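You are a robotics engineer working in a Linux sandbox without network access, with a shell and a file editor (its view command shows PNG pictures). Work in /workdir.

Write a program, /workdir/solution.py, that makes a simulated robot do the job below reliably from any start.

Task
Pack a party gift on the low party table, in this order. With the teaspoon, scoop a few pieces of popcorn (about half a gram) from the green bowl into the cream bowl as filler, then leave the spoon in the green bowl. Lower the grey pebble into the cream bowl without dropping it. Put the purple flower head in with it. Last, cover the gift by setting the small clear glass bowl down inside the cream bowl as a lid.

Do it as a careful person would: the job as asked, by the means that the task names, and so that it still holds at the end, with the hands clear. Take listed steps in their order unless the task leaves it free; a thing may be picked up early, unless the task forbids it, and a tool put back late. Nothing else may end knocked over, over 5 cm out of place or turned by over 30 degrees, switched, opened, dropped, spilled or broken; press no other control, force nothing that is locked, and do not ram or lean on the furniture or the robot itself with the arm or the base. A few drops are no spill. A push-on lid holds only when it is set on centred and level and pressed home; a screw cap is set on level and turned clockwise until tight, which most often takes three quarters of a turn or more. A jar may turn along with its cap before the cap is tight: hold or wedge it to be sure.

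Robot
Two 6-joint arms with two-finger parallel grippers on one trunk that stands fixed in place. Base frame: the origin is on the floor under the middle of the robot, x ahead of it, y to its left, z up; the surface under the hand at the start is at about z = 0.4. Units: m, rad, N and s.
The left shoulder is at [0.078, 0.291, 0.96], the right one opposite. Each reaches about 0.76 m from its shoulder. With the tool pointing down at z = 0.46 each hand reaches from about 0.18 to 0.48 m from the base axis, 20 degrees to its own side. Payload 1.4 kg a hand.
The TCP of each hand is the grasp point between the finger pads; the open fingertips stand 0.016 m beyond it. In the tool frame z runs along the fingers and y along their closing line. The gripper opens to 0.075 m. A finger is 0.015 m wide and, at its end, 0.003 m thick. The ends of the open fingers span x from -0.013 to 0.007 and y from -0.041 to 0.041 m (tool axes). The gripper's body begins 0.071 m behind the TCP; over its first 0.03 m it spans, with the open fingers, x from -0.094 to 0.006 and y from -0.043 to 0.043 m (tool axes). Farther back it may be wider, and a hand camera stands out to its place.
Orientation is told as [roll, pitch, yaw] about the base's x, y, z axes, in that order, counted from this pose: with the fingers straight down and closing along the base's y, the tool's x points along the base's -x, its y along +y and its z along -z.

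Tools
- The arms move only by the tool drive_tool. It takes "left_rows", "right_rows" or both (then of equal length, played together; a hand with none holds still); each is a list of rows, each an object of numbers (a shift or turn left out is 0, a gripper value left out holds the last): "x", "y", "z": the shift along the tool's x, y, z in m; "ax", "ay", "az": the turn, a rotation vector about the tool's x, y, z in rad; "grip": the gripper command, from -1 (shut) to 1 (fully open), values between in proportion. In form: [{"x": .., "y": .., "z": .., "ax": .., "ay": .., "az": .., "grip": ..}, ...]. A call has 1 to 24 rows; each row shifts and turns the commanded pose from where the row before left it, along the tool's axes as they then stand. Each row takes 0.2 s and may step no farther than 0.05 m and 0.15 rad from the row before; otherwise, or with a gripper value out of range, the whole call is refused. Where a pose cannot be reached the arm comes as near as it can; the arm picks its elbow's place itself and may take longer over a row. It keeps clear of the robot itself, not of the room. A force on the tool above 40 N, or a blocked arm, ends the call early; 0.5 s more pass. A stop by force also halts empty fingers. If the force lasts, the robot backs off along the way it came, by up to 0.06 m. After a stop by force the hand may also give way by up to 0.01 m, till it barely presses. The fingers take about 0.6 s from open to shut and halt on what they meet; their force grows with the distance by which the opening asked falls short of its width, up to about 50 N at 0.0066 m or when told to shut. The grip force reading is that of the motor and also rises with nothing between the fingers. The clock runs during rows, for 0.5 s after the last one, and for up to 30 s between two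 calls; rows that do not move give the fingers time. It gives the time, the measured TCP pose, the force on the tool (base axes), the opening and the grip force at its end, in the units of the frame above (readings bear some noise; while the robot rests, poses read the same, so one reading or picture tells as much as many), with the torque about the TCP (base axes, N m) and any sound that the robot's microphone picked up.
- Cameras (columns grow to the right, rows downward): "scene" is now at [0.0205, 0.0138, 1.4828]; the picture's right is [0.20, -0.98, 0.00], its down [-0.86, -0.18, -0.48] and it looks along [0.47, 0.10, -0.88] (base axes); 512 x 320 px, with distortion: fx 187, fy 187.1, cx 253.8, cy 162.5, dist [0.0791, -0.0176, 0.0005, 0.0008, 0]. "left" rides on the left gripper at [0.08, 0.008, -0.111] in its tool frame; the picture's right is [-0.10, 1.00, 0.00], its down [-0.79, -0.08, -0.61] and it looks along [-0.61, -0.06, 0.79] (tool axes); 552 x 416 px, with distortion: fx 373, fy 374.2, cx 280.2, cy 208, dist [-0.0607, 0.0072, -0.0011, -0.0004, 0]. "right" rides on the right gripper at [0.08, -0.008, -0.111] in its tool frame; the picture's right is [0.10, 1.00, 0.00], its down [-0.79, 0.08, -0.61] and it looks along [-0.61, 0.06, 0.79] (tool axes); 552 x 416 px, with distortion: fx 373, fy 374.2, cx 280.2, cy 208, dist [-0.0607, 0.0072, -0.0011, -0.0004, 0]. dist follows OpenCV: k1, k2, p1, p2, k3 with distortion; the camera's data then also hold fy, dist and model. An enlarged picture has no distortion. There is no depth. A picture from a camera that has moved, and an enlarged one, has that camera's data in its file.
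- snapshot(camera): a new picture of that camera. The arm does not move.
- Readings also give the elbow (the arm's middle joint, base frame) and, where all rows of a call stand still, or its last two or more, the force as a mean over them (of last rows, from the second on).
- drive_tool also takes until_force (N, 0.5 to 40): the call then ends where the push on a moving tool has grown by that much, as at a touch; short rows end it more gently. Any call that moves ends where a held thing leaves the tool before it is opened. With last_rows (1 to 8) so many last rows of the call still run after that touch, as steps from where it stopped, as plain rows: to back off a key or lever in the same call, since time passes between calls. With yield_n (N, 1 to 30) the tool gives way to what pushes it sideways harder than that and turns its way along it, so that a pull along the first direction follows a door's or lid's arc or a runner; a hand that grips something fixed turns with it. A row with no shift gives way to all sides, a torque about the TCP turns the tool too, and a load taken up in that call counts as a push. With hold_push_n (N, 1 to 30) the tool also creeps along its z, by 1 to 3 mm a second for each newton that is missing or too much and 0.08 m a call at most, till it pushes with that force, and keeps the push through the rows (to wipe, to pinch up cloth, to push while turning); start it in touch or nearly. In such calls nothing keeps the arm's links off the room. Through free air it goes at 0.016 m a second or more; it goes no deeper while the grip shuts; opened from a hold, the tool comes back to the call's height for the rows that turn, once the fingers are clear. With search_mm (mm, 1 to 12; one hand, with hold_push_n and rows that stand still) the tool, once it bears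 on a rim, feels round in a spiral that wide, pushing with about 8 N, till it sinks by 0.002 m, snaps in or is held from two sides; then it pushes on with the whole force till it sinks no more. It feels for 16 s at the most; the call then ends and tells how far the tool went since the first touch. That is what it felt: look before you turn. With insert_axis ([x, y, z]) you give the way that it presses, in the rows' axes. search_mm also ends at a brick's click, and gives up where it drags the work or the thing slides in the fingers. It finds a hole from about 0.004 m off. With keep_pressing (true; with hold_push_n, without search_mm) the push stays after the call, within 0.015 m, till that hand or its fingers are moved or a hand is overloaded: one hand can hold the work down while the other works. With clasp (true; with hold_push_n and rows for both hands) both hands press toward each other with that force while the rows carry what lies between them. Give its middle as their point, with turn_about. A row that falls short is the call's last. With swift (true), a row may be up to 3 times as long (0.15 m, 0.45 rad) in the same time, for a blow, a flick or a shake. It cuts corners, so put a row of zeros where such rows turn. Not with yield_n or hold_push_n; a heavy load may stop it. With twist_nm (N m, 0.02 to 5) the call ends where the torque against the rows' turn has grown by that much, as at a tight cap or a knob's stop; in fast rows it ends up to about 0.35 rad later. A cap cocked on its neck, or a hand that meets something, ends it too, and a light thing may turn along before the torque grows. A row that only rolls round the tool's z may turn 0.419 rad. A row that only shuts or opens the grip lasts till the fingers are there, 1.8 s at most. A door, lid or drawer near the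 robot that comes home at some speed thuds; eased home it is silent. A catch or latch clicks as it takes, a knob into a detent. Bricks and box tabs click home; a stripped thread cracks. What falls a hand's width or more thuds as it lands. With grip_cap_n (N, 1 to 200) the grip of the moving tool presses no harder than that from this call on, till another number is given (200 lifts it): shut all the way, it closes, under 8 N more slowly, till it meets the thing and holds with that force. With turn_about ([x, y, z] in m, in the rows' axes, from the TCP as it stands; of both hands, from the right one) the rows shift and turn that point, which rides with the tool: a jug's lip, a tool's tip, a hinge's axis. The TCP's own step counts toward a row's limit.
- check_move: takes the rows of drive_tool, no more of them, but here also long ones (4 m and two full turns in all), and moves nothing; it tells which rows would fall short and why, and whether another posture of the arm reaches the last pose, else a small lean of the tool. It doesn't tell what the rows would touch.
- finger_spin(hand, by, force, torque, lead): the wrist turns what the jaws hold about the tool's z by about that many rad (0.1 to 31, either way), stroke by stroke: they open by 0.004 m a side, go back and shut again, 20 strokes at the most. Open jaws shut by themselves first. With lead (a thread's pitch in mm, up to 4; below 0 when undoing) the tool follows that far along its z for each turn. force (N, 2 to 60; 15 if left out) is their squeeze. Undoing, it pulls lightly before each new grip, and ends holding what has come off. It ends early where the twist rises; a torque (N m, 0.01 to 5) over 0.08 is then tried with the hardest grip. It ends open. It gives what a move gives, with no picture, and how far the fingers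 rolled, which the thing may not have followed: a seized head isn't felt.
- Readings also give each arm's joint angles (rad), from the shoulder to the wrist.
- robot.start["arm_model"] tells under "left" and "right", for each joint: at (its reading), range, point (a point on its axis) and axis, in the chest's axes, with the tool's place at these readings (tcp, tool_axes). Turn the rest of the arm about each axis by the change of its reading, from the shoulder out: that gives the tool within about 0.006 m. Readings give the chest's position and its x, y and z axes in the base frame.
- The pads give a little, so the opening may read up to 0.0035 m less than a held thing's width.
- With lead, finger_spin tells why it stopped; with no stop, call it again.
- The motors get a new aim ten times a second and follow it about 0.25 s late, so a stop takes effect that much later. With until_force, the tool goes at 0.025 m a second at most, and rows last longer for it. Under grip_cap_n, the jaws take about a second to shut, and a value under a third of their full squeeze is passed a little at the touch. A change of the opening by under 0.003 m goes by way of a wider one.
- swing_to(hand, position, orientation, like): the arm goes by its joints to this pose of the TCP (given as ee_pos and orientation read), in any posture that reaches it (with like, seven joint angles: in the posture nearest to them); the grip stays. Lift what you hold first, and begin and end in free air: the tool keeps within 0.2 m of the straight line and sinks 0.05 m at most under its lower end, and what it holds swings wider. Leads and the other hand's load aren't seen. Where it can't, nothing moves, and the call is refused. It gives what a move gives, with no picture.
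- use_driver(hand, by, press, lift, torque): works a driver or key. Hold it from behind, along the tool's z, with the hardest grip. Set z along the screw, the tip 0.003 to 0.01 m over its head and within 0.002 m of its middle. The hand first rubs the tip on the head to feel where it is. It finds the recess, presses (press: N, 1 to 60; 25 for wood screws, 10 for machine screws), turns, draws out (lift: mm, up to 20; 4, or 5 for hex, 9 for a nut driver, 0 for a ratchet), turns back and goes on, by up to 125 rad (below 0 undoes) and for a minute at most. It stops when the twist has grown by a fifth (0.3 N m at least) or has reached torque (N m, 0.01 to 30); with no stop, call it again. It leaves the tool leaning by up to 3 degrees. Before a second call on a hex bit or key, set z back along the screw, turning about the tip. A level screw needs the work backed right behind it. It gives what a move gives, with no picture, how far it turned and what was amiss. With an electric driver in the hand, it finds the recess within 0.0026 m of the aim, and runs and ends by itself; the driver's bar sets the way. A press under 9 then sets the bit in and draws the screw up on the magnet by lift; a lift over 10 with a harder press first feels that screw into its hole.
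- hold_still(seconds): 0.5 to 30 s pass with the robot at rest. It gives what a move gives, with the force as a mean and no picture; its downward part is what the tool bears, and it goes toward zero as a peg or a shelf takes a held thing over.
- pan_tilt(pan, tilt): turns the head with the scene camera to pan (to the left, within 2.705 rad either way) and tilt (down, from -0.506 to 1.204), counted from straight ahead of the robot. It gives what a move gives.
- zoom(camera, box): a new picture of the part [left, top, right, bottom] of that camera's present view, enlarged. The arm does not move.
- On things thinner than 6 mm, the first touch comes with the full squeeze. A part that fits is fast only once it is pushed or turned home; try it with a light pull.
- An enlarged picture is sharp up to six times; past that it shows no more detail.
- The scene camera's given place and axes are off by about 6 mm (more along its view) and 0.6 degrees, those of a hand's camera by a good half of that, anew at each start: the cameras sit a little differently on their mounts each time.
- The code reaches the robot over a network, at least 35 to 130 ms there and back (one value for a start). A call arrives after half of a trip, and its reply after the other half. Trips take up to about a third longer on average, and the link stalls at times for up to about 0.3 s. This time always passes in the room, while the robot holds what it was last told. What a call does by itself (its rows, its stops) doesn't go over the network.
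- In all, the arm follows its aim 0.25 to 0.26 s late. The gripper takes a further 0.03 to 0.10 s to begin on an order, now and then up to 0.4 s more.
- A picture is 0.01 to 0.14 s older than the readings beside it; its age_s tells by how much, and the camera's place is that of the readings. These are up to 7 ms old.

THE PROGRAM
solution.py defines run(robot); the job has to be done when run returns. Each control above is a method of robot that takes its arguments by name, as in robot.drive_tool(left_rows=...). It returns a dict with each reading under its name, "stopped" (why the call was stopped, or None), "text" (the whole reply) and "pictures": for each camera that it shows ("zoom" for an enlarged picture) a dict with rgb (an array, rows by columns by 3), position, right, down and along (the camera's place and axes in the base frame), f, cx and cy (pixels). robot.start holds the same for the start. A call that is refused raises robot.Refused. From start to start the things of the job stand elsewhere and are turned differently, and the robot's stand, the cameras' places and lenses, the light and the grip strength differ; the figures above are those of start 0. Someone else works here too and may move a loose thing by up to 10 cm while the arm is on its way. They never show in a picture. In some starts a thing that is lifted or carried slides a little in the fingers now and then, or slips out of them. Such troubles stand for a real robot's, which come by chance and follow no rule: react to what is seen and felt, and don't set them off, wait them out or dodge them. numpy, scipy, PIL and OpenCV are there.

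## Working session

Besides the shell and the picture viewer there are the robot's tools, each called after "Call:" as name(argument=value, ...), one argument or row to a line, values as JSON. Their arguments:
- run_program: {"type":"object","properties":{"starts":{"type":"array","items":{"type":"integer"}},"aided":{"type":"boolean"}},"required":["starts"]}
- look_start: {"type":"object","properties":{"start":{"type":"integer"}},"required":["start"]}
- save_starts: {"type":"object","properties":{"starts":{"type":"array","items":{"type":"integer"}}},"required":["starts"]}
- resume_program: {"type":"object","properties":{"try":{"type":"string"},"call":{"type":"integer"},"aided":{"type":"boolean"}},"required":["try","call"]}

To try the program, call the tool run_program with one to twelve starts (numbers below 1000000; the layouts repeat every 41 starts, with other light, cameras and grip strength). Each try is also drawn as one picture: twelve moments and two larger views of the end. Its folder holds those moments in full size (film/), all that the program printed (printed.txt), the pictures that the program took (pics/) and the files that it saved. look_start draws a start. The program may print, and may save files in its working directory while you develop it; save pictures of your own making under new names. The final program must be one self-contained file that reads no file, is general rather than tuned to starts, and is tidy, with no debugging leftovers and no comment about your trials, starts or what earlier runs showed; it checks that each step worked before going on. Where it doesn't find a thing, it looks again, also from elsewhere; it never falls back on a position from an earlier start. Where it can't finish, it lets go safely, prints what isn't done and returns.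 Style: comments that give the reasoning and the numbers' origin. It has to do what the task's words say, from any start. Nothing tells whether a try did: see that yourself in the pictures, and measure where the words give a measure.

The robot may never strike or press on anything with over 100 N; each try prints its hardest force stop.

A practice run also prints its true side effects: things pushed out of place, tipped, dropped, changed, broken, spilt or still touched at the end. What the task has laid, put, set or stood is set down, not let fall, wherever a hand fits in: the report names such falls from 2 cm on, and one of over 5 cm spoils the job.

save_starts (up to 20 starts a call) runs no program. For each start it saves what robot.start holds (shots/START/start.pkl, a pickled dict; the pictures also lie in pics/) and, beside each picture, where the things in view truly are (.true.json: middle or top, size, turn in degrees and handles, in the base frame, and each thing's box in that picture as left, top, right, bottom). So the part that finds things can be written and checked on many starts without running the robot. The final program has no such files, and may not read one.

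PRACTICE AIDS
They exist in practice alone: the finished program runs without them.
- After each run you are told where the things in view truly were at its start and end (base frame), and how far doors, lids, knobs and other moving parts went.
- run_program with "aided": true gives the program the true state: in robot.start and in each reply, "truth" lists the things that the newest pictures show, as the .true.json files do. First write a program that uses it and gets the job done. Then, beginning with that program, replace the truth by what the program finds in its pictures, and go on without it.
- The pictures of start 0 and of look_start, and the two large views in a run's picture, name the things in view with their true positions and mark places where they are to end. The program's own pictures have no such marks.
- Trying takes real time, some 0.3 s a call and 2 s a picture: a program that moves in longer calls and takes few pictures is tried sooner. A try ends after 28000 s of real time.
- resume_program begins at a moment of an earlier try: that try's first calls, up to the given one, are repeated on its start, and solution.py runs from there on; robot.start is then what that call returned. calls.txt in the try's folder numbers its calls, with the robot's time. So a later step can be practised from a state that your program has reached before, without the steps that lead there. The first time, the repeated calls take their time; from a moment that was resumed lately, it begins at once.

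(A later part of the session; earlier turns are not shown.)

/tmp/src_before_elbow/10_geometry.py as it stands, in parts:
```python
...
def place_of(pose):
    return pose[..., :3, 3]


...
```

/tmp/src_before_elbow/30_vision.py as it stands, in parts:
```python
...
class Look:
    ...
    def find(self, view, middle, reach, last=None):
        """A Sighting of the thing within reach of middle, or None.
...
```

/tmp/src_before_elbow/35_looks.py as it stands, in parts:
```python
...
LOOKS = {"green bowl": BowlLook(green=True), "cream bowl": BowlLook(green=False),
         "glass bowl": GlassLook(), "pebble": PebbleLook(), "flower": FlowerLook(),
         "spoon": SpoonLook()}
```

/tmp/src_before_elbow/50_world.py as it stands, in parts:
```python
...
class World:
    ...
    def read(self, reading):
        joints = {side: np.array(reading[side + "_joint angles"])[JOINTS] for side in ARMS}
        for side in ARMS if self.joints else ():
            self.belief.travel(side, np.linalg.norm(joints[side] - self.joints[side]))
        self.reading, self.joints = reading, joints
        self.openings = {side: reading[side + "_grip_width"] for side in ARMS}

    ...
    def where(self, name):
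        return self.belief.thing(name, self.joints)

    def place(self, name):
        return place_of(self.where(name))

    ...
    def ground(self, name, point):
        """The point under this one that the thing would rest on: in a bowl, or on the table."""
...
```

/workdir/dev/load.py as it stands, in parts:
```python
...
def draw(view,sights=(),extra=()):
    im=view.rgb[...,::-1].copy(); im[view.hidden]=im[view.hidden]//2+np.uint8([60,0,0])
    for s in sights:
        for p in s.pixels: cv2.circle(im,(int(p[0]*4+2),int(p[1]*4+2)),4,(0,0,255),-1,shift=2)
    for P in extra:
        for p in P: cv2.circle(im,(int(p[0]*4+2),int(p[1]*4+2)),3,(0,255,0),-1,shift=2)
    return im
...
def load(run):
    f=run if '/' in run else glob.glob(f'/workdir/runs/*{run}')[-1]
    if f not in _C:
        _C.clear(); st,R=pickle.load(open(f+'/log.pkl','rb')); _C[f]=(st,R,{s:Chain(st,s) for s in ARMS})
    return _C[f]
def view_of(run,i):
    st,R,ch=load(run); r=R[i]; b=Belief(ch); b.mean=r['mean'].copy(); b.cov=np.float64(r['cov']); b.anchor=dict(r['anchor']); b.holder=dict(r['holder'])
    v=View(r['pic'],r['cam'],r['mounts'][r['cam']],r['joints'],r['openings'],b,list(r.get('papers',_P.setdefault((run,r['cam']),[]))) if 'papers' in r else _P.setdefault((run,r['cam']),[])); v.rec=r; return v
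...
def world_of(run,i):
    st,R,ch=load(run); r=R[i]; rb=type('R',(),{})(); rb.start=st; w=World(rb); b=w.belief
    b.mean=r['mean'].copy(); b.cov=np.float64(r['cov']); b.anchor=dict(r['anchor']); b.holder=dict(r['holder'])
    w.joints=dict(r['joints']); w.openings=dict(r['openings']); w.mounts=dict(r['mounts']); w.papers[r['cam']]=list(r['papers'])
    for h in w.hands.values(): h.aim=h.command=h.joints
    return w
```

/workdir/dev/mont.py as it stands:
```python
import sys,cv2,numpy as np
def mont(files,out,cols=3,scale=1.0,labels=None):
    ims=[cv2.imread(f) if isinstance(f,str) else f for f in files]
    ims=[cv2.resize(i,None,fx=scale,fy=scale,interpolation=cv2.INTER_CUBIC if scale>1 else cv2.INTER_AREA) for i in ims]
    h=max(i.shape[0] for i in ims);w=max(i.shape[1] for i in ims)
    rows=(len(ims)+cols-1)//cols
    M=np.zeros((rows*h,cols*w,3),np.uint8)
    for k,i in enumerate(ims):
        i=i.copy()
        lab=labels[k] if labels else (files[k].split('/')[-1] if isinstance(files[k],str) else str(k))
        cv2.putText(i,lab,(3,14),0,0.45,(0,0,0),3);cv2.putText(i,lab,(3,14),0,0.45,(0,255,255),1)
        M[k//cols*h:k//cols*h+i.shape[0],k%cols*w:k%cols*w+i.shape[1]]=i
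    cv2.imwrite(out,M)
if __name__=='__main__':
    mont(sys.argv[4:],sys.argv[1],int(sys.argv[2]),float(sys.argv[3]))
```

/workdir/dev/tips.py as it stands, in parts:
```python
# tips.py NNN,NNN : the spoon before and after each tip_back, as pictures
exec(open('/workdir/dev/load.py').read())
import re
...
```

View /tmp/m.png

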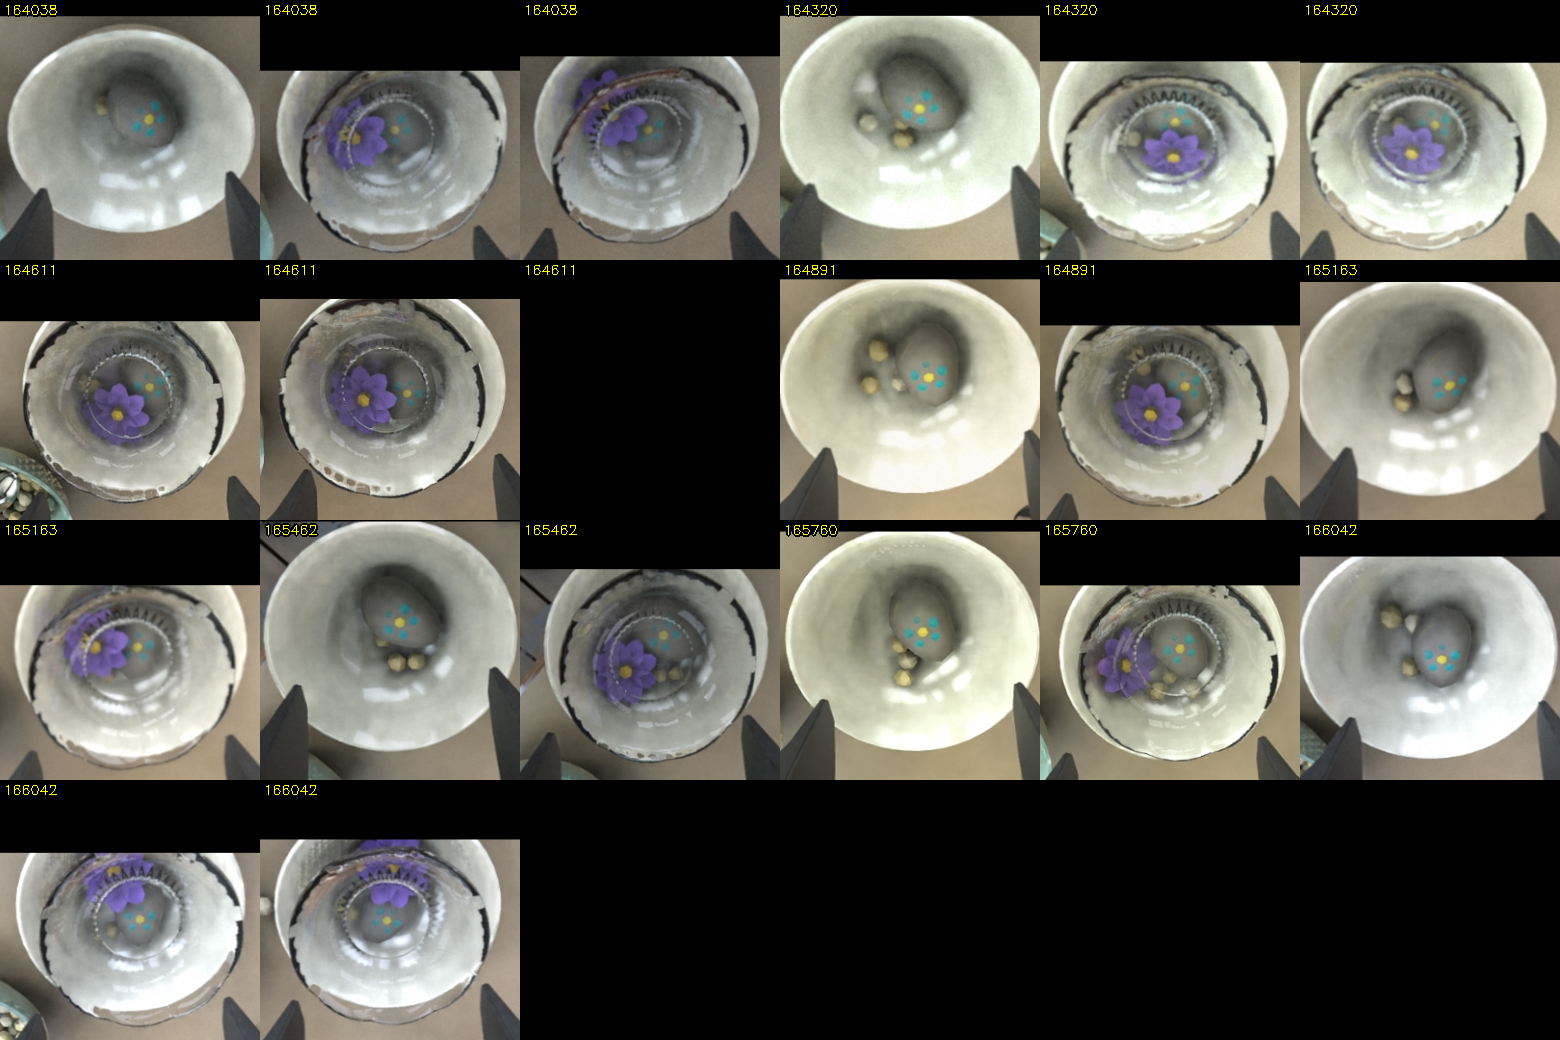

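```bash
cd /workdir; awk '$1>474' runs/038_start164611/log.txt | grep -v '^ *[0-9.]* l T' | cut -c1-170 | head -90; grep -A12 '^ 334.6' runs/038_start164611/log.txt | cut -c1-150; awk '$1>225 && $1<250' runs/038_start164038/log.txt | grep -v '^ *[0-9.]* l T' | cut -c1-170
```

```text
 474.2 l   n17 at [433.4 -25.2 530.6] err [-1.2  1.4  1. ] dq [ 0 -7 13 -2  0 -6] F [ 1.   0.2 -1.2] w 2.7
 474.2 >> has_stayed cream bowl
 475.3 PIC 50 left over_cream/has_stayed
 475.3   learn green bowl REJ shown 0.56 share 0.60 d [0. 0. 0.] [ 0. -0.  0.] -> [ 421.  -191.6  400.5] -0
 475.3   learn cream bowl ok shown 0.61 share 0.87 d [-4.3 -5.2  1.4] [-0.5  0.  -0.5] -> [435.  -24.5 399.3] -0
 476.9 l   n3 at [435.4 -23.7 530.7] err [0.4 0.9 0.9] dq [-2 -3  1  5  0  1] F [-1.3  2.2  3. ] w 2.7
 476.9 >> seat
 479.5 l   n10 at [393.1  12.5 491.3] err [ 1.1 -0.6 -1.3] dq [-1  7 -8 -4  0  1] F [-2.6  2.6  4.2] w 2.7
 480.6 l   n2 at [391.1  19.1 490.5] err [-1.8  4.8 -1.8] dq [-4  1  8  2  2 -3] F [ 0.3 -2.  -5.2] w 2.7
 482.1 l   n4 at [393.2  11.9 492.8] err [ 0.3 -2.4  0.6] dq [ 3  0 -4  0  0  1] F [-0.6  1.4 -2.5] w 2.7
 483.1 l   n2 at [394.1  12.6 493. ] err [ 1.2 -1.7  0.9] dq [  0   0   1 -11  -1   0] F [ 0.8 -0.4 -4.6] w 2.7
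 484.6 l   n4 at [391.8  15.3 476.2] err [-0.9  1.2 -1.1] dq [-2  2  0  3 -3 -2] F [-1.7  1.3  2.5] w 2.7
 487.1 TOUCH True tip 56.9 load 33.5
 487.1 >> let_go
 488.6 l grip 12 cap 200 -> 11.7 0.0
 491.2 l   n10 at [390.1  12.6 527.1] err [ 5.1 -7.   6. ] dq [  5  -9  -2 -18   6  -4] F [ 1.5 -1.5 -3.9] w 11.7
 491.2 >> is_in_cream glass bowl
 491.2 >> inspect glass bowl
 494.2 l   n12 at [421.9 -14.2 577.5] err [1.2 0.4 1.2] dq [-2 -4  3 -1  1  3] F [-8.   6.9  5.6] w 11.7
 496.3 l grip 75 cap 200 -> 74.6 0.0
 497.4 PIC 51 left is_in_cream/inspect
 497.4   learn green bowl ok shown 0.70 share 1.00 d [ 2.6  0.3 -0.3] [-0.1 -0.1  0.3] -> [ 420.5 -190.1  400.5] -0
 497.4   learn cream bowl ok shown 0.69 share 0.86 d [0.2 0.3 0.4] [ 0.   0.1 -0.1] -> [435.1 -24.9 399.4] -0
 500.1 l   n4 at [411.5 -18.6 567.8] err [-6.1  4.9 -8. ] dq [ 0 15  5  1  1 -3] F [ 2.8 -3.2 -2.9] w 74.6
 501.2 PIC 52 left is_in_cream/inspect
 501.2   learn green bowl ok shown 0.54 share 1.00 d [ 0.1  2.4 -1.6] [0.2 0.1 0.2] -> [ 420.6 -190.4  400.5] -0
 501.2   learn cream bowl REJ shown 0.74 share 0.67 d [0. 0. 0.] [-0. -0. -0.] -> [435.2 -25.  399.4] -0
 501.2 >> search glass bowl
 505.5 l   n17 at [332.5 456.6 699.9] err [ 3.7 -4.   0.4] dq [  5  -3   2  -5 -20  12] F [ 3.6  2.8 -1.9] w 74.6
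 506.4 r   n1 at [ 329.4 -460.1  698.7] err [-0.6 -0.2 -1.3] dq [ -3   0   8 -13  -3   0] F [-1.3  2.1  3. ] w 21.9
 506.4 PIC 53 scene inspect/search
 506.4 PIC 54 scene inspect/search
 506.4 PIC 55 scene inspect/search
 506.4   learn glass bowl ok shown 1.00 share 0.68 d [ -31.9 -178.6  -17.5] [-12.6  11.6  -0. ] -> [ 406.3 -204.5  410.1] -1
 511.7 l   n20 at [ 384.5 -123.3  569.1] err [-2.5  0.1  0.6] dq [ 4 -8 14 -4  3  8] F [-6.7  6.5  4. ] w 74.6
 512.8 PIC 56 left is_in_cream/inspect
 512.8   learn green bowl ok shown 0.99 share 0.96 d [-1.2 -3.4  0.2] [-0.3  0.3 -0.1] -> [ 420.8 -190.4  400.5] -0
 512.8   learn glass bowl REJ shown 1.00 share 0.56 d [ 0.  0. -0.] [-0.  0.  0.] -> [ 406.2 -205.2  410.1] -1
 512.8 TROUBLE set_lid the glass bowl is not inside the cream bowl
 512.8 >> recover
 515.3 >> set_lid
 515.3 >> take_glass
 515.3 >> inspect glass bowl
 516.2 l   n1 at [ 387.  -124.   568.1] err [ 0.1  0.3 -0.5] dq [ 0  0  3 -4  2 -6] F [-8.7  7.7  6.2] w 74.6
 517.3 PIC 57 left take_glass/inspect
 517.3   learn green bowl ok shown 0.89 share 0.96 d [ 0.   0.2 -0.4] [-0.   0.2  0.1] -> [ 420.8 -190.9  400.4] 0
 517.3   learn glass bowl REJ shown 1.00 share 0.56 d [0. 0. 0.] [-0.  0.  0.] -> [ 406.2 -205.6  410.1] -1
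 517.3 TROUBLE take_glass the glass bowl is out of reach
 517.3 TROUBLE set_lid the glass bowl is out of reach
 517.3 >> recover
 519.8 >> set_lid
 519.8 >> take_glass
 519.8 >> inspect glass bowl
 520.6 l   n1 at [ 386.7 -125.4  568.6] err [-0.1 -0.6  0.1] dq [-1  0  2 -4 -5  0] F [-6.1  5.6  4.8] w 74.6
 521.8 PIC 58 left take_glass/inspect
 521.8   learn green bowl ok shown 0.86 share 0.95 d [ 0.2 -0.1  0.2] [-0.1  0.1  0.1] -> [ 420.8 -191.1  400.4] 0
 521.8   learn glass bowl REJ shown 1.00 share 0.56 d [-0. -0.  0.] [0. 0. 0.] -> [ 406.2 -205.8  410.1] -1
 521.8 TROUBLE take_glass the glass bowl is out of reach
 521.8 TROUBLE set_lid the glass bowl is out of reach
 521.8 >> recover
 524.2 >> give_up
 528.9 l   n20 at [332.4 460.8 700.6] err [0.5 0.9 0.9] dq [-1 -3  0 -1  0 -1] F [ 2.2  1.3 -3.6] w 74.6
 529.7 r   n1 at [ 330.1 -460.2  699.5] err [ 0.1 -0.2 -0.6] dq [ -1   8 -13  14  -1   0] F [-3.6  0.9  1.7] w 21.9
 529.7 PIC 59 scene END
 334.6 l   n5 at [431.5 -23.8 433.4] err [ 1.9 -2.1  1.7] dq [-1 -1 -7  4 -3  2] F [ 0.  -0.9 -1.4] w 39.1
 335.4 l T n1 at [430.  -22.3 430.6] err [-1.5  1.5 -0.9] dq [ 0 -1  7 -2  0  0] F [-3.8  3.1  4.5] w 39.1
 336.9 l T n1 at [429.7 -22.3 427.2] err [-1.8  1.4 -2.2] dq [ 0  5 -5  7 -1  2] F [-3.   1.6  6.5] w 39.1
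 338.6 l T n1 at [429.2 -21.8 425.3] err [-2.3  1.9 -2.2] dq [ 0  4 -3 12 -1  2] F [-0.5  0.2  4. ] w 39.1
 340.0 l T n1 at [430.  -22.3 424. ] err [-1.5  1.4 -1.4] dq [ 0  3 -6 14  0  2] F [-2.4  1.5  3.3] w 39.1
 341.4 l T n1 at [430.7 -21.8 422. ] err [-0.9  1.9 -1.5] dq [-2  3 -4  9 -1  2] F [-0.1 -1.3 -0.5] w 39.1
 342.2 l T n1 at [431.7 -22.9 421.2] err [ 0.2  0.9 -0.3] dq [-2  1 -4  8 -1  3] F [-4.   4.7  5.9] w 39.1
 343.1 l T n1 at [432.3 -23.5 420.1] err [0.8 0.4 0.7] dq [-2 -3  1  3 -1  2] F [-0.1  0.2  1.7] w 39.1
 344.1 l T n1 at [432.4 -22.9 417.9] err [0.9 0.9 0.5] dq [-3 -3  5 -3 -1  3] F [0.1 0.2 1.3] w 39.1
 344.9 l T n1 at [432.1 -23.2 415.7] err [0.6 0.6 0.3] dq [-2 -3  9 -9 -1  2] F [-3.6  2.8  5.3] w 39.1
 346.1 l T n1 at [434.1 -24.6 415.1] err [ 2.6 -0.7  1.7] dq [-3 -1 -7  7 -1  3] F [-6.   6.1 10.9] w 39.1
 346.1 TOUCH False tip -1.4 load -6.1
 346.1 TROUBLE seat the pebble did not come to rest
 226.2 l   n6 at [518.  192.1 432.6] err [ 2.1 -0.2  0.5] dq [ 0  2 -6 -2  3  1] F [-5.   1.5  6.3] w 58.1
 233.3 TOUCH True tip 2.0 
 235.3 l grip 0 cap 20 -> 39.1 16.5
 236.7 l   n4 at [520.2 194.5 423.8] err [-3.8  2.6 -5.5] dq [ -2  16 -13   8   4   4] F [  6.3  -1.8 -10.1] w 39.1
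 238.3 l   n5 at [517.6 194.4 474.2] err [-2.2 -0.4  0.4] dq [ 2 -5  5 10  0  0] F [ 5.1 -0.4 -9.1] w 39.1
 238.3 >> over_cream
 241.5 l   n13 at [478.5  42.6 512.2] err [-0.1 -0.7  0.9] dq [  1  -4  12 -18   0  -6] F [-3.7  3.9  3.7] w 39.1
 241.5 >> has_stayed cream bowl
 242.6 PIC 33 left over_cream/has_stayed
 242.6   learn glass bowl REJ shown 0.46 share 0.56 d [-0.  0.  0.] [0. 0. 0.] -> [522.1 191.9 400.4] 0
 242.6   learn glass bowl ok shown 0.46 share 0.56 d [ 15.6   7.1 -11. ] [ 0.6  2.2 -0.1] -> [561.9 190.  399.8] 0
 242.6   learn cream bowl REJ shown 0.54 share 0.84 d [ 0. -0.  0.] [-0. -0.  0.] -> [479.3  43.  399.8] -0
 242.6   learn cream bowl REJ shown 0.54 share 0.84 d [0. 0. 0.] [0. 0. 0.] -> [502.7  31.3 400. ] 0
 242.6 NOT STAYED
 242.6 TROUBLE over_cream the left arm has no way to get there
 242.6 TROUBLE lower_pebble the left arm has no way to get there
 242.6 >> recover
 245.8 l grip 0 cap 20 -> 39.1 16.9
 245.8 >> lower_pebble
 246.7 r   n1 at [ 329.  -458.4  699.1] err [-0.9  1.6 -0.9] dq [3 2 2 0 1 3] F [-1.2  0.9  1.1] w 22.0
```

```bash
cd /workdir; cat src/50_world.py; sed -n 1,173p src/35_looks.py
```

```text
# --------------------------------------------------------------------------- the world


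class World:
    """The robot, its two hands, and what is known of the things on the table."""

    def __init__(self, robot):
        self.robot = robot
        self.chains = {side: Chain(robot.start, side) for side in ARMS}
        self.belief = Belief(self.chains)
        self.joints = None
        self.read(robot.start)
        self.hands = {side: Hand(self, side) for side in ARMS}
        self.lenses = dict(robot.start["pictures"])
        self.mounts = {side: np.linalg.inv(self.chains[side].forward(self.joints[side]))
                       @ camera_pose(self.lenses[side]) for side in ARMS}
        self.papers = {camera: [] for camera in self.lenses}
        self.table_view = self.table_corners = None
        self.handled = set()  # the things that the fingers have been at

    def read(self, reading):
        joints = {side: np.array(reading[side + "_joint angles"])[JOINTS] for side in ARMS}
        for side in ARMS if self.joints else ():
            self.belief.travel(side, np.linalg.norm(joints[side] - self.joints[side]))
        self.reading, self.joints = reading, joints
        self.openings = {side: reading[side + "_grip_width"] for side in ARMS}

    def call(self, control, **arguments):
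        reply = getattr(self.robot, control)(**arguments)
        if "left_joint angles" in reply:
            self.read(reply)
        return reply

    def where(self, name):
        return self.belief.thing(name, self.joints)

    def place(self, name):
        return place_of(self.where(name))

    def turn_head(self, pan, tilt):
        self.call("pan_tilt", pan=pan, tilt=tilt)
        picture = self.call("snapshot", camera="scene")["pictures"]["scene"]
        self.mounts["scene"] = camera_pose(picture)

    def view(self, camera, point=None, size=None):
        """A new view; with point, enlarged to show about size (m) from top to bottom there."""
        if camera in ARMS:  # the soft arm creeps on after a move, and a picture is up to 0.14 s old
            self.call("hold_still", seconds=0.5)
        if point is None:
            picture = self.call("snapshot", camera=camera)["pictures"][camera]
        else:
            lens, pose = self.lenses[camera], self.mounts[camera]
            if camera in ARMS:
                pose = self.hands[camera].pose() @ pose
            point = apply(np.linalg.inv(pose), np.array([point]))[0]
            ray = point[:2] / point[Z]
            ray = ray * np.polyval([lens["dist"][1], lens["dist"][0], 1], ray @ ray)
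            whole = np.array(lens["rgb"].shape[1::-1])
            half = whole / 2 * np.clip(size * lens["f"] / point[Z] / whole[1], 1 / 6, 1)
            middle = np.clip(ray * lens["f"] + [lens["cx"], lens["cy"]], half, whole - half)
            frame = [float(edge) for edge in (*middle - half, *middle + half)]
            picture = self.call("zoom", camera=camera, box=frame)["pictures"]["zoom"]
        return View(picture, camera, self.mounts[camera], self.joints, self.openings, self.belief,
                    self.papers[camera])

    def learn(self, name, sighting):
        """Take a sighting into the belief, unless it does not fit what is known."""
        view, belief = sighting.view, self.belief

        def misfit(state):
            pose = np.linalg.inv(view.pose(state)) @ belief.thing(name, view.joints, state)
            return sighting.errors(pose) / sighting.noise

        arms = [side for side in ARMS if side in (view.camera, belief.holder[name])]
        entries = [name, view.camera + " camera"] + arms + [side + " give" for side in arms]
        return belief.update(misfit, entries, limit=50)

    def ground(self, name, point):
        """The point under this one that the thing would rest on: in a bowl, or on the table."""
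        height = TABLE
        if name == "glass bowl" and self.is_over(point, "cream bowl"):
            height += BOWL_FLOOR + PEBBLE_SIZE[Z]
        elif name in ("pebble", "flower") and any(self.is_over(point, bowl) for bowl in VESSELS):
            height += BOWL_FLOOR
        return np.r_[point[:2], height]

    def stands(self, name):
        """Whether the thing has been found, and is in no hand."""
        return name in self.belief.anchor and not self.belief.holder[name]

    def is_over(self, point, bowl):
        return self.stands(bowl) and apart(point, self.place(bowl)) < 55 * MM

    def settle(self, name, pose):
        """The thing has been moved or let go: it rests at about this pose."""
        foot = self.ground(name, place_of(pose))
        spread = ON_TABLE if foot[Z] == TABLE else ANYHOW
        if name == "pebble" and self.is_over(foot, "glass bowl"):
            spread = IN_BOWL
        turns = name in ("pebble", "spoon")  # the others are round, and keep the base's axes
        self.belief.put(name, shift(*foot) @ turn(Z, turns * bearing(pose[:3, X])),
                        spread * [1, 1, 1, 1, 1, turns])

    def accept(self, name, sighting):
        """Learn from a sighting. If it does not fit, it is a poor one or the thing was moved."""
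        if self.stands(name):
            if self.learn(name, sighting):
                return
            if apart(place_of(sighting.pose), self.place(name)) < 12 * MM and sighting.share < 0.9:
                return
        # One view tells the direction of a thing far better than its distance.
        view, point = sighting.view, place_of(sighting.pose)
        foot = view.on_level(view.pixels(point[None]), self.ground(name, point)[Z])[0]
        self.settle(name, shift(*foot - point) @ sighting.pose)
        self.learn(name, sighting)

    def see(self, view, name, reach=0.13):
        """Find a thing near where it was; tells whether.

        The reach covers the 10 cm by which someone else may have moved it.
        """
        middle = self.ground(name, self.place(name))
        sighting = LOOKS[name].find(view, middle, reach, self.where(name))
        if sighting:
            self.accept(name, sighting)
        return sighting is not None

    def find_table(self, view):
        """The table's top is the convex hull of the largest patch of plain paper."""
        paper = cv2.morphologyEx(view.bare(), cv2.MORPH_OPEN, np.ones((5, 5)))
        patches = cv2.findContours(paper, cv2.RETR_EXTERNAL, cv2.CHAIN_APPROX_SIMPLE)[0]
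        self.table_view = view
        self.table_corners = cv2.convexHull(max(patches, key=cv2.contourArea))[:, 0]

    def inland(self, points):
        """How far inside the paper's edge these points lie."""
        corners = self.table_view.on_level(self.table_corners, TABLE)[:, :2]
        sides = ConvexHull(corners).equations
        return -(points[..., :2] @ sides[:, :2].T + sides[:, 2]).max(-1)

    def find_fingers(self, views):
        """The fingertips' places in a hand's pictures tell how its camera sits on it."""
        view = views[0]
        half = view.openings[view.camera] / 2
        for sign in (-1, 1):
            tip = (FINGERTIP + [0, half, 0]) * [1, sign, 1]

            def pixel(state, tip=tip):
                mount = view.mount @ nudge(self.belief.entry(view.camera + " camera", state))
                return view.flatten(apply(np.linalg.inv(mount), tip[None]))[0]

            found = [fingertip(v, pixel(None)) for v in views]
            found = [p for p in found if p is not None]
            if found:
                seen = np.median(found, axis=0)
                self.belief.update(lambda state: pixel(state) - seen, [view.camera + " camera"], 20)

    def room(self, points, ignore=()):
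        """The least distance of each set of points from the bowls."""
        room = np.ones(points.shape[:-2])
        for name, vessel in VESSELS.items():
            if self.stands(name) and name not in ignore:
                distances = vessel.distance(points, self.place(name))
                room = np.minimum(room, distances.min(-1, initial=1))
        return room


class BowlLook(Look):
    """Both snack bowls are bluer than the paper, the cream by 0.2 and the green by 0.55.

    Their glazed outsides mirror the paper, so it is the bright rim that is traced.
    """

    cell = 3 * MM
    border = 25 * MM  # the middle may be filled
    least_step = 0.08
    known_share = 0.4  # against the floor, or through the glass, half of the rim has no edge

    def __init__(self, green):
        super().__init__(np.concatenate([ring(r, z, 90) for r, z in BOWL_LIP]), BOWL_RIM)
        self.is_green = green

    def likeness(self, view):
        if self.is_green:
            return ramp(view.blue, 0.2, 0.35) * ramp(view.green, 0.04, 0.09)
        return (ramp(view.blue, 0.05, 0.12) * ramp(view.blue, 0.45, 0.35)
                * ramp(abs(view.green), 0.08, 0.05) * ramp(view.light, -0.3, -0.1))

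    def contrast(self, view):
        return view.blue + np.maximum(view.light, -0.6) / 2

    def clean(self, view, rays):
        inside = rays(-2.5)
        return (view.sample(view.blue, inside) > 0.07) & (view.sample(view.light, inside) > -0.3)


class GlassLook(Look):
    """Of the clear bowl only the scalloped rim shows well, as a ring of dark dashes."""

    border = 6 * MM
    band = 6 * MM
    least_share = 0.55
    least_step = 0.1
    roughness = 0.7 * MM

    def __init__(self):
        super().__init__(ring(GLASS_WALL[-1, 0], GLASS_WALL[-1, 1], 90), GLASS_RIM)

    def likeness(self, view):
        return ramp(view.texture, 0.015, 0.05)

    def contrast(self, view):
        return -np.maximum(view.light, -0.5)


class PebbleLook(Look):
    """The pebble is told by the daisy painted on its top: a yellow dot amid five teal ones.

    Its grey outline is lost among the glass's reflections. One teal dot is small,
    so the four large ones give the way that the pebble points.
    """

    def __init__(self):
        super().__init__(DAISY, DAISY[0, Z])

    @staticmethod
    def dots(view, mask):
        """The pixels of the green enough patches in mask, largest first."""
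        mask = np.uint8(mask & (view.green > 0.1) & ~view.hidden)
        _, _, stats, centres = cv2.connectedComponentsWithStats(mask, connectivity=4)
        return centres[1:][np.argsort(-stats[1:, cv2.CC_STAT_AREA])]

    def find(self, view, middle, reach, last=None):
        yellow, teal = self.dots(view, view.blue < -0.15), self.dots(view, view.blue > 0.45)
        centres = view.on_level(yellow, middle[Z] + DAISY[0, Z])
        for pixel, centre in zip(yellow, centres):
            spokes = view.on_level(teal, middle[Z] + DAISY[1:, Z].mean()) - centre
            near = np.flatnonzero(np.linalg.norm(spokes, axis=1) < 15 * MM)[:4]
            if len(near) < 4 or apart(centre, middle) > reach:
                continue
            yaw = bearing(spokes[near].sum(0))
            near = near[np.argsort(wrap(bearing(spokes[near]) - yaw))]
            sighting = Sighting(view, np.repeat(DAISY, 2, 0), np.tile(np.eye(2), (5, 1)),
                                np.repeat(np.r_[[pixel], teal[near]], 2, 0))
            pose = shift(*centre[:2], middle[Z]) @ turn(Z, yaw)
            start = np.linalg.inv(view.pose()) @ pose
            scale = view.focal / start[Z, 3]
            six = sighting.fit(start, np.zeros(6), ANYHOW, scale * 0.5 * MM)
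            if abs(sighting.errors(start @ nudge(six))).max() < scale * 1.5 * MM:
                sighting.pose = pose @ turn(Z, six[5])
                sighting.noise, sighting.score = scale * 1.2 * MM, 1.0
                return sighting
        return None


class FlowerLook(Look):
    """Purple: far bluer than the paper and short of green."""

    band = 8 * MM
    roughness = 1.5 * MM

    def __init__(self):
        super().__init__(ring(PETAL_TIPS[0], PETAL_TIPS[1]), PETAL_TIPS[1])

    def likeness(self, view):
        return ramp(view.blue, 0.25, 0.5) * ramp(view.green, -0.08, -0.2)

    def contrast(self, view):
        """The purple patches with the notches between their petals filled."""
        purple = cv2.morphologyEx(np.uint8(self.likeness(view) > 0.5), cv2.MORPH_OPEN, None)
        for patch in cv2.findContours(purple, cv2.RETR_EXTERNAL, cv2.CHAIN_APPROX_SIMPLE)[0]:
            cv2.fillConvexPoly(purple, cv2.convexHull(patch), 1)
        return np.float32(purple)


class SpoonLook(Look):
    """Polished steel mirrors the grey room: bluer than the paper, and lighter or darker."""

    band = 6 * MM
    yaws = np.arange(0, 360, 4) * DEG
    least_share = 0.6
    least_step = 0.08
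    roughness = 0.5 * MM
    convex = False

    def __init__(self):
        super().__init__(np.r_[SPOON_LINE, SPOON_LINE[::-1] * [1, -1, 1]], 7 * MM)

    def likeness(self, view):
        """All that is not paper, so that the table's patterned edge has no free surround."""
        unlike = np.hypot(view.blue, self.relief(view) / 2)
        return np.maximum(ramp(unlike, 0.08, 0.2), ramp(view.light, -0.4, -0.6))

    def contrast(self, view):
        relief = self.relief(view)  # down to -0.3 it may be the spoon's shadow
        return np.minimum(view.blue + np.maximum(np.maximum(relief, -relief - 0.3), 0) / 2, 0.35)

    @staticmethod
    def relief(view):
        """Brightness counted from that of the paper nearby."""
        around = cv2.medianBlur(np.uint8(255 * ramp(view.light, -1, 1)), 51) / 127.5 - 1
        return view.light - np.clip(around, -0.4, 0.3)


class HandleLook(SpoonLook):
    """The end of the spoon that sticks out of the fingers, in a frame where they hold it."""

    def __init__(self, frame):
        super().__init__()
        self.points = apply(np.linalg.inv(frame), self.points[self.points[:, X] < 10 * MM])

    def clean(self, view, rays):
        return abs(view.sample(view.green, rays(4))) < 0.05  # not against the green bowl


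def spoon_on_rim(view, bowl):
    """The pose of a spoon that lies in the bowl with its handle over the rim, or None.

    The handle is a streak of glints and dark lines across the smooth glaze and paper.
    A spoon with its cup on the bowl's floor dips by 33 degrees.
    """
    side, skew, out = grid(np.arange(0, 360, 1.5) * DEG, np.arange(-21, 22, 3) * DEG,
                           np.arange(15, 51, 5) * MM)
    poses = (shift(*bowl) @ turn(Z, side) @ shift(-69 * MM, 0, BOWL_RIM) @ turn(Z, skew)
             @ turn(Y, 33 * DEG) @ shift(SPOON_LINE[0, X] - out))
    along = np.arange(-78, -9, 4) * MM
    line = np.c_[along, 0 * along, np.interp(along, SPOON_LINE[::-1, X], SPOON_LINE[::-1, Z])]
    rough = ramp(view.texture, 0.015, 0.05)
    left, middle, right = (view.sample(rough, view.pixels(apply(poses, line + [0, y * MM, 0])))
                           for y in (-11, 0, 11))
    streak = np.nan_to_num(middle - np.maximum(left, right))
    scores = np.mean(streak * np.sign(along - SPOON_LINE[-1, X] + 2 * MM), axis=1)
    return poses[scores.argmax()] if scores.max() > 0.45 else None


LOOKS = {"green bowl": BowlLook(green=True), "cream bowl": BowlLook(green=False),
         "glass bowl": GlassLook(), "pebble": PebbleLook(), "flower": FlowerLook(),
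         "spoon": SpoonLook()}
```

```bash
cd /workdir; sed -n 135,290p src/30_vision.py; cat > /tmp/v.py <<'EOF'
exec(open('/workdir/dev/load.py').read())
ims=[]
for run,i in [('038_start164611',51),('038_start164611',52),('038_start164611',56),('038_start164038',33),('038_start164611',54),('038_start164611',55)]:
    v=view_of(run,i); w=world_of(run,i); S=[]
    for n in ('glass bowl','cream bowl'):
        s=LOOKS[n].find(v,w.ground(n,w.place(n)),0.13,w.where(n))
        print(run,i,n,None if s is None else (place_of(s.pose)*1e3,s.share,s.shown,s.score), w.place(n)*1e3)
        if s: S.append(s)
    ims.append(cv2.resize(draw(v,S),(552,416)))
cv2.imwrite('/tmp/m.png',np.vstack([np.hstack(ims[:3]),np.hstack(ims[3:])]))
EOF
python3 /tmp/v.py
```

```text
    roughness = 0.3 * MM  # how far the true outline may lie from the model's
    convex = True

    def __init__(self, points, height):
        self.points, self.height = points, height

    def likeness(self, view):
        """How much each pixel looks like the thing, from 0 to 1."""
        raise NotImplementedError

    def contrast(self, view):
        """A map that steps down at the thing's outline."""
        return self.likeness(view)

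    def contour(self, flat):
        """Indices of the model's points that go round its outline, given their 2D places."""
        return cv2.convexHull(np.float32(flat), returnPoints=False)[:, 0] if self.convex \
            else np.arange(len(flat))

    def template(self, yaw, sight):
        """Weights for the level map: positive on the thing, negative around it."""
        points = apply(turn(Z, yaw), self.points)
        flat = points[:, :2] - sight[:2] / sight[Z] * (points[:, Z:] - self.height)
        half = int((abs(flat).max() + self.band) / self.cell) + 2
        inside = np.zeros((2 * half + 1,) * 2, np.uint8)
        corners = np.int32(16 * (flat[self.contour(flat), ::-1] / self.cell + half))
        cv2.fillPoly(inside, [corners], 1, shift=4)
        away = cv2.distanceTransform(1 - inside, cv2.DIST_L2, 3) * self.cell
        inside = inside * (cv2.distanceTransform(inside, cv2.DIST_L2, 3) * self.cell < self.border)
        around = (away > self.cell) & (away <= self.cell + self.band)
        return np.float32(inside / inside.sum() - around / around.sum())

    def scores(self, view, pixels, sight):
        """For each of the yaws, how well the thing fits at each place of the level map."""
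        seen = np.float32(np.nan_to_num(view.sample(self.likeness(view), pixels) - 0.5))
        for yaw in self.yaws:
            yield cv2.filter2D(seen, -1, self.template(yaw, sight))

    def spot(self, view, middle, reach):
        """The best place within reach of middle for the thing to stand at, on middle's level.

        Gives its pose and a score, which is 1 for a perfect match in full view.
        """
        steps = np.arange(-reach - 0.08, reach + 0.08, self.cell)
        xs, ys = np.meshgrid(middle[X] + steps, middle[Y] + steps, indexing="ij")
        points = np.dstack([xs, ys, np.full(xs.shape, middle[Z] + self.height)])
        sight = middle - place_of(view.pose())
        within, best = apart(points, middle) <= reach, (-1, None)
        for yaw, scores in zip(self.yaws, self.scores(view, view.pixels(points), sight)):
            scores = np.where(within, scores, -1)
            k = np.unravel_index(scores.argmax(), scores.shape)
            if scores[k] > best[0]:
                best = scores[k], shift(xs[k], ys[k], middle[Z]) @ turn(Z, yaw)
        return best[1], float(best[0])

    def outline(self, view, pose, count=140):
        """Points evenly round the outline of the thing at pose (camera frame), with normals."""
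        flat = view.flatten(apply(pose, self.points))
        order = self.contour(flat)
        order = np.r_[order, order[0]]
        sides = np.diff(flat[order], axis=0)
        way = np.r_[0, np.cumsum(np.linalg.norm(sides, axis=1) + 1e-9)]
        at = (np.arange(count) + 0.5) * way[-1] / count
        points = np.transpose([np.interp(at, way, column) for column in self.points[order].T])
        sides = sides[np.searchsorted(way, at) - 1]
        outward = np.sign(cv2.contourArea(np.float32(flat[order]), True))
        return points, outward * sides[:, ::-1] * [1, -1] / np.linalg.norm(sides, axis=1)[:, None]

    def clean(self, view, rays):
        """Whether the picture is as it should be around an edge at each step of these rays."""
        return True

    def edges(self, view, contrast, pixels, normals, reach):
        """The strongest step within reach (pixels) along each normal: its offset, or nan."""
        steps = np.arange(-reach, reach + 0.1, 0.5)

        def rays(offset):
            return pixels[:, None] + (steps + offset)[:, None] * normals[:, None]

        drop = sum(view.sample(contrast, rays(-d)) - view.sample(contrast, rays(d))
                   for d in (0.7, 1.7)) / 2
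        shown = np.isfinite(drop[:, len(steps) // 2])
        drop = np.nan_to_num(drop) * self.clean(view, rays) * (1 - 0.3 * (steps / reach) ** 2)
        top = drop.max(1, keepdims=True)
        peak = np.maximum(drop - 0.6 * top, 0) * (abs(steps - steps[drop.argmax(1), None]) < 2.2)
        offsets = peak @ steps / (peak.sum(1) + 1e-9)
        return np.where(shown & (top[:, 0] > self.least_step), offsets, np.nan), shown

    def trace(self, view, pose, spread):
        """Draw the outline onto the edges, from about this pose. Gives a Sighting or None."""
        start = np.linalg.inv(view.pose()) @ pose
        scale = view.focal / max(start[Z, 3], 0.05)  # pixels per metre
        contrast, six = self.contrast(view), np.zeros(6)
        for reach in np.maximum(self.band * scale * np.array([1, 0.7, 0.5, 0.3, 0.2]), 2.5):
            points, normals = self.outline(view, start @ nudge(six))
            pixels = view.flatten(apply(start @ nudge(six), points))
            offsets, shown = self.edges(view, contrast, pixels, normals, reach)
            hit = np.isfinite(offsets)
            if hit.sum() < 15:
                return None
            sighting = Sighting(view, points[hit], normals[hit],
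                                pixels[hit] + offsets[hit, None] * normals[hit])
            noise = max(np.hypot(0.5, self.roughness * scale), reach / 6)
            six = sighting.fit(start, six, spread, noise, alike=5)
        good = abs(sighting.errors(start @ nudge(six))) < 2.5 * noise
        sighting = Sighting(view, sighting.points[good], sighting.normals[good],
                            sighting.pixels[good])
        sighting.pose = pose @ nudge(six)
        sighting.noise = noise * np.sqrt(max(good.sum() / 15, 1))  # worth 15 separate points
        sighting.shown, sighting.share = shown.mean(), good.sum() / shown.sum()
        return sighting

    def find(self, view, middle, reach, last=None):
        """A Sighting of the thing within reach of middle, or None.

        last is its pose so far. There it is traced even if too little shows for the template.
        """
        pose, score = self.spot(view, middle, reach)
        starts = [pose] * (score > self.least_score) + [last] * (last is not None)
        sightings = [self.trace(view, start, CAMERA_DOUBT) for start in starts]
        sightings = [sighting for sighting in sightings if sighting and sighting.shown > 0.3]
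        if not sightings:
            return None
        best = max(sightings, key=lambda sighting: sighting.share)
        best.score = score
        known = last is not None and apart(place_of(best.pose), place_of(last)) < 10 * MM
        return best if best.share > self.least_share or known and best.share > self.known_share \
            else None


class Sighting:
    """Points of a thing's model, and the edges in a view that they belong on."""

    def __init__(self, view, points, normals, pixels):
        self.view, self.points, self.normals, self.pixels = view, points, normals, pixels
        self.pose = None  # of the thing, as this view alone has it
        self.noise = 1.0  # of each point, in pixels
        self.shown = 1.0  # share of the outline that is in view
        self.share = 1.0  # share of that which lies on edges
        self.score = 0.0  # of the template

    def errors(self, pose):
        """Distances (pixels) from the edges, with the thing at pose in the camera's frame."""
        return np.sum((self.view.flatten(apply(pose, self.points)) - self.pixels) * self.normals, 1)

    def fit(self, start, six, spread, noise, alike=1):
        """Improve the offset six from the pose start, giving little weight to stray points.

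        alike is the number of neighbouring points that err together.
        """
        for _ in range(3):
            errors, slope = jacobian(lambda s: self.errors(start @ nudge(s)), six, range(6))
            weighed = slope.T / (noise**2 + errors**2) / alike
            six = six - np.linalg.solve(weighed @ slope + np.diag(spread**-2.0),
                                        weighed @ errors + six / spread**2)
        return six
038_start164611 51 glass bowl None [437.94 -26.5  427.5 ]
038_start164611 51 cream bowl (array([435.86, -23.3 , 400.06]), np.float64(0.8645833333333334), np.float64(0.6857142857142857), 0.5627642869949341) [435.   -24.49 399.34]
038_start164611 52 glass bowl None [437.94 -26.5  427.5 ]
038_start164611 52 cream bowl (array([436.36, -25.19, 403.  ]), np.float64(0.6310679611650486), np.float64(0.7357142857142858), 0.5720493793487549) [435.13 -24.93 399.36]
038_start164611 56 glass bowl (array([ 408.62, -192.24,  420.84]), np.float64(0.6), np.float64(1.0), 0.19032631814479828) [ 406.26 -204.5   410.1 ]
038_start164611 56 cream bowl None [435.29 -24.38 399.36]
038_start164038 33 glass bowl (array([534.67, 193.3 , 396.65]), np.float64(0.5625), np.float64(0.45714285714285713), 0.24855197966098785) [522.13 191.95 400.43]
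038_start164038 33 cream bowl (array([479.07,  39.74, 399.95]), np.float64(0.8513513513513513), np.float64(0.5285714285714286), 0.49247315526008606) [478.65  42.99 399.68]
038_start164611 54 glass bowl (array([435.15, -34.11, 435.68]), np.float64(0.6071428571428571), np.float64(1.0), 0.372636616230011) [437.94 -26.5  427.5 ]
038_start164611 54 cream bowl (array([438.5 , -21.76, 391.24]), np.float64(0.8071428571428572), np.float64(1.0), 0.6479198336601257) [435.18 -24.96 399.36]
038_start164611 55 glass bowl (array([433.67, -33.65, 439.89]), np.float64(0.7777777777777778), np.float64(0.7714285714285715), 0.3420986533164978) [437.94 -26.5  427.5 ]
038_start164611 55 cream bowl (array([439.02, -22.45, 390.73]), np.float64(0.9259259259259259), np.float64(0.7714285714285715), 0.5046684741973877) [435.18 -24.96 399.36]
```

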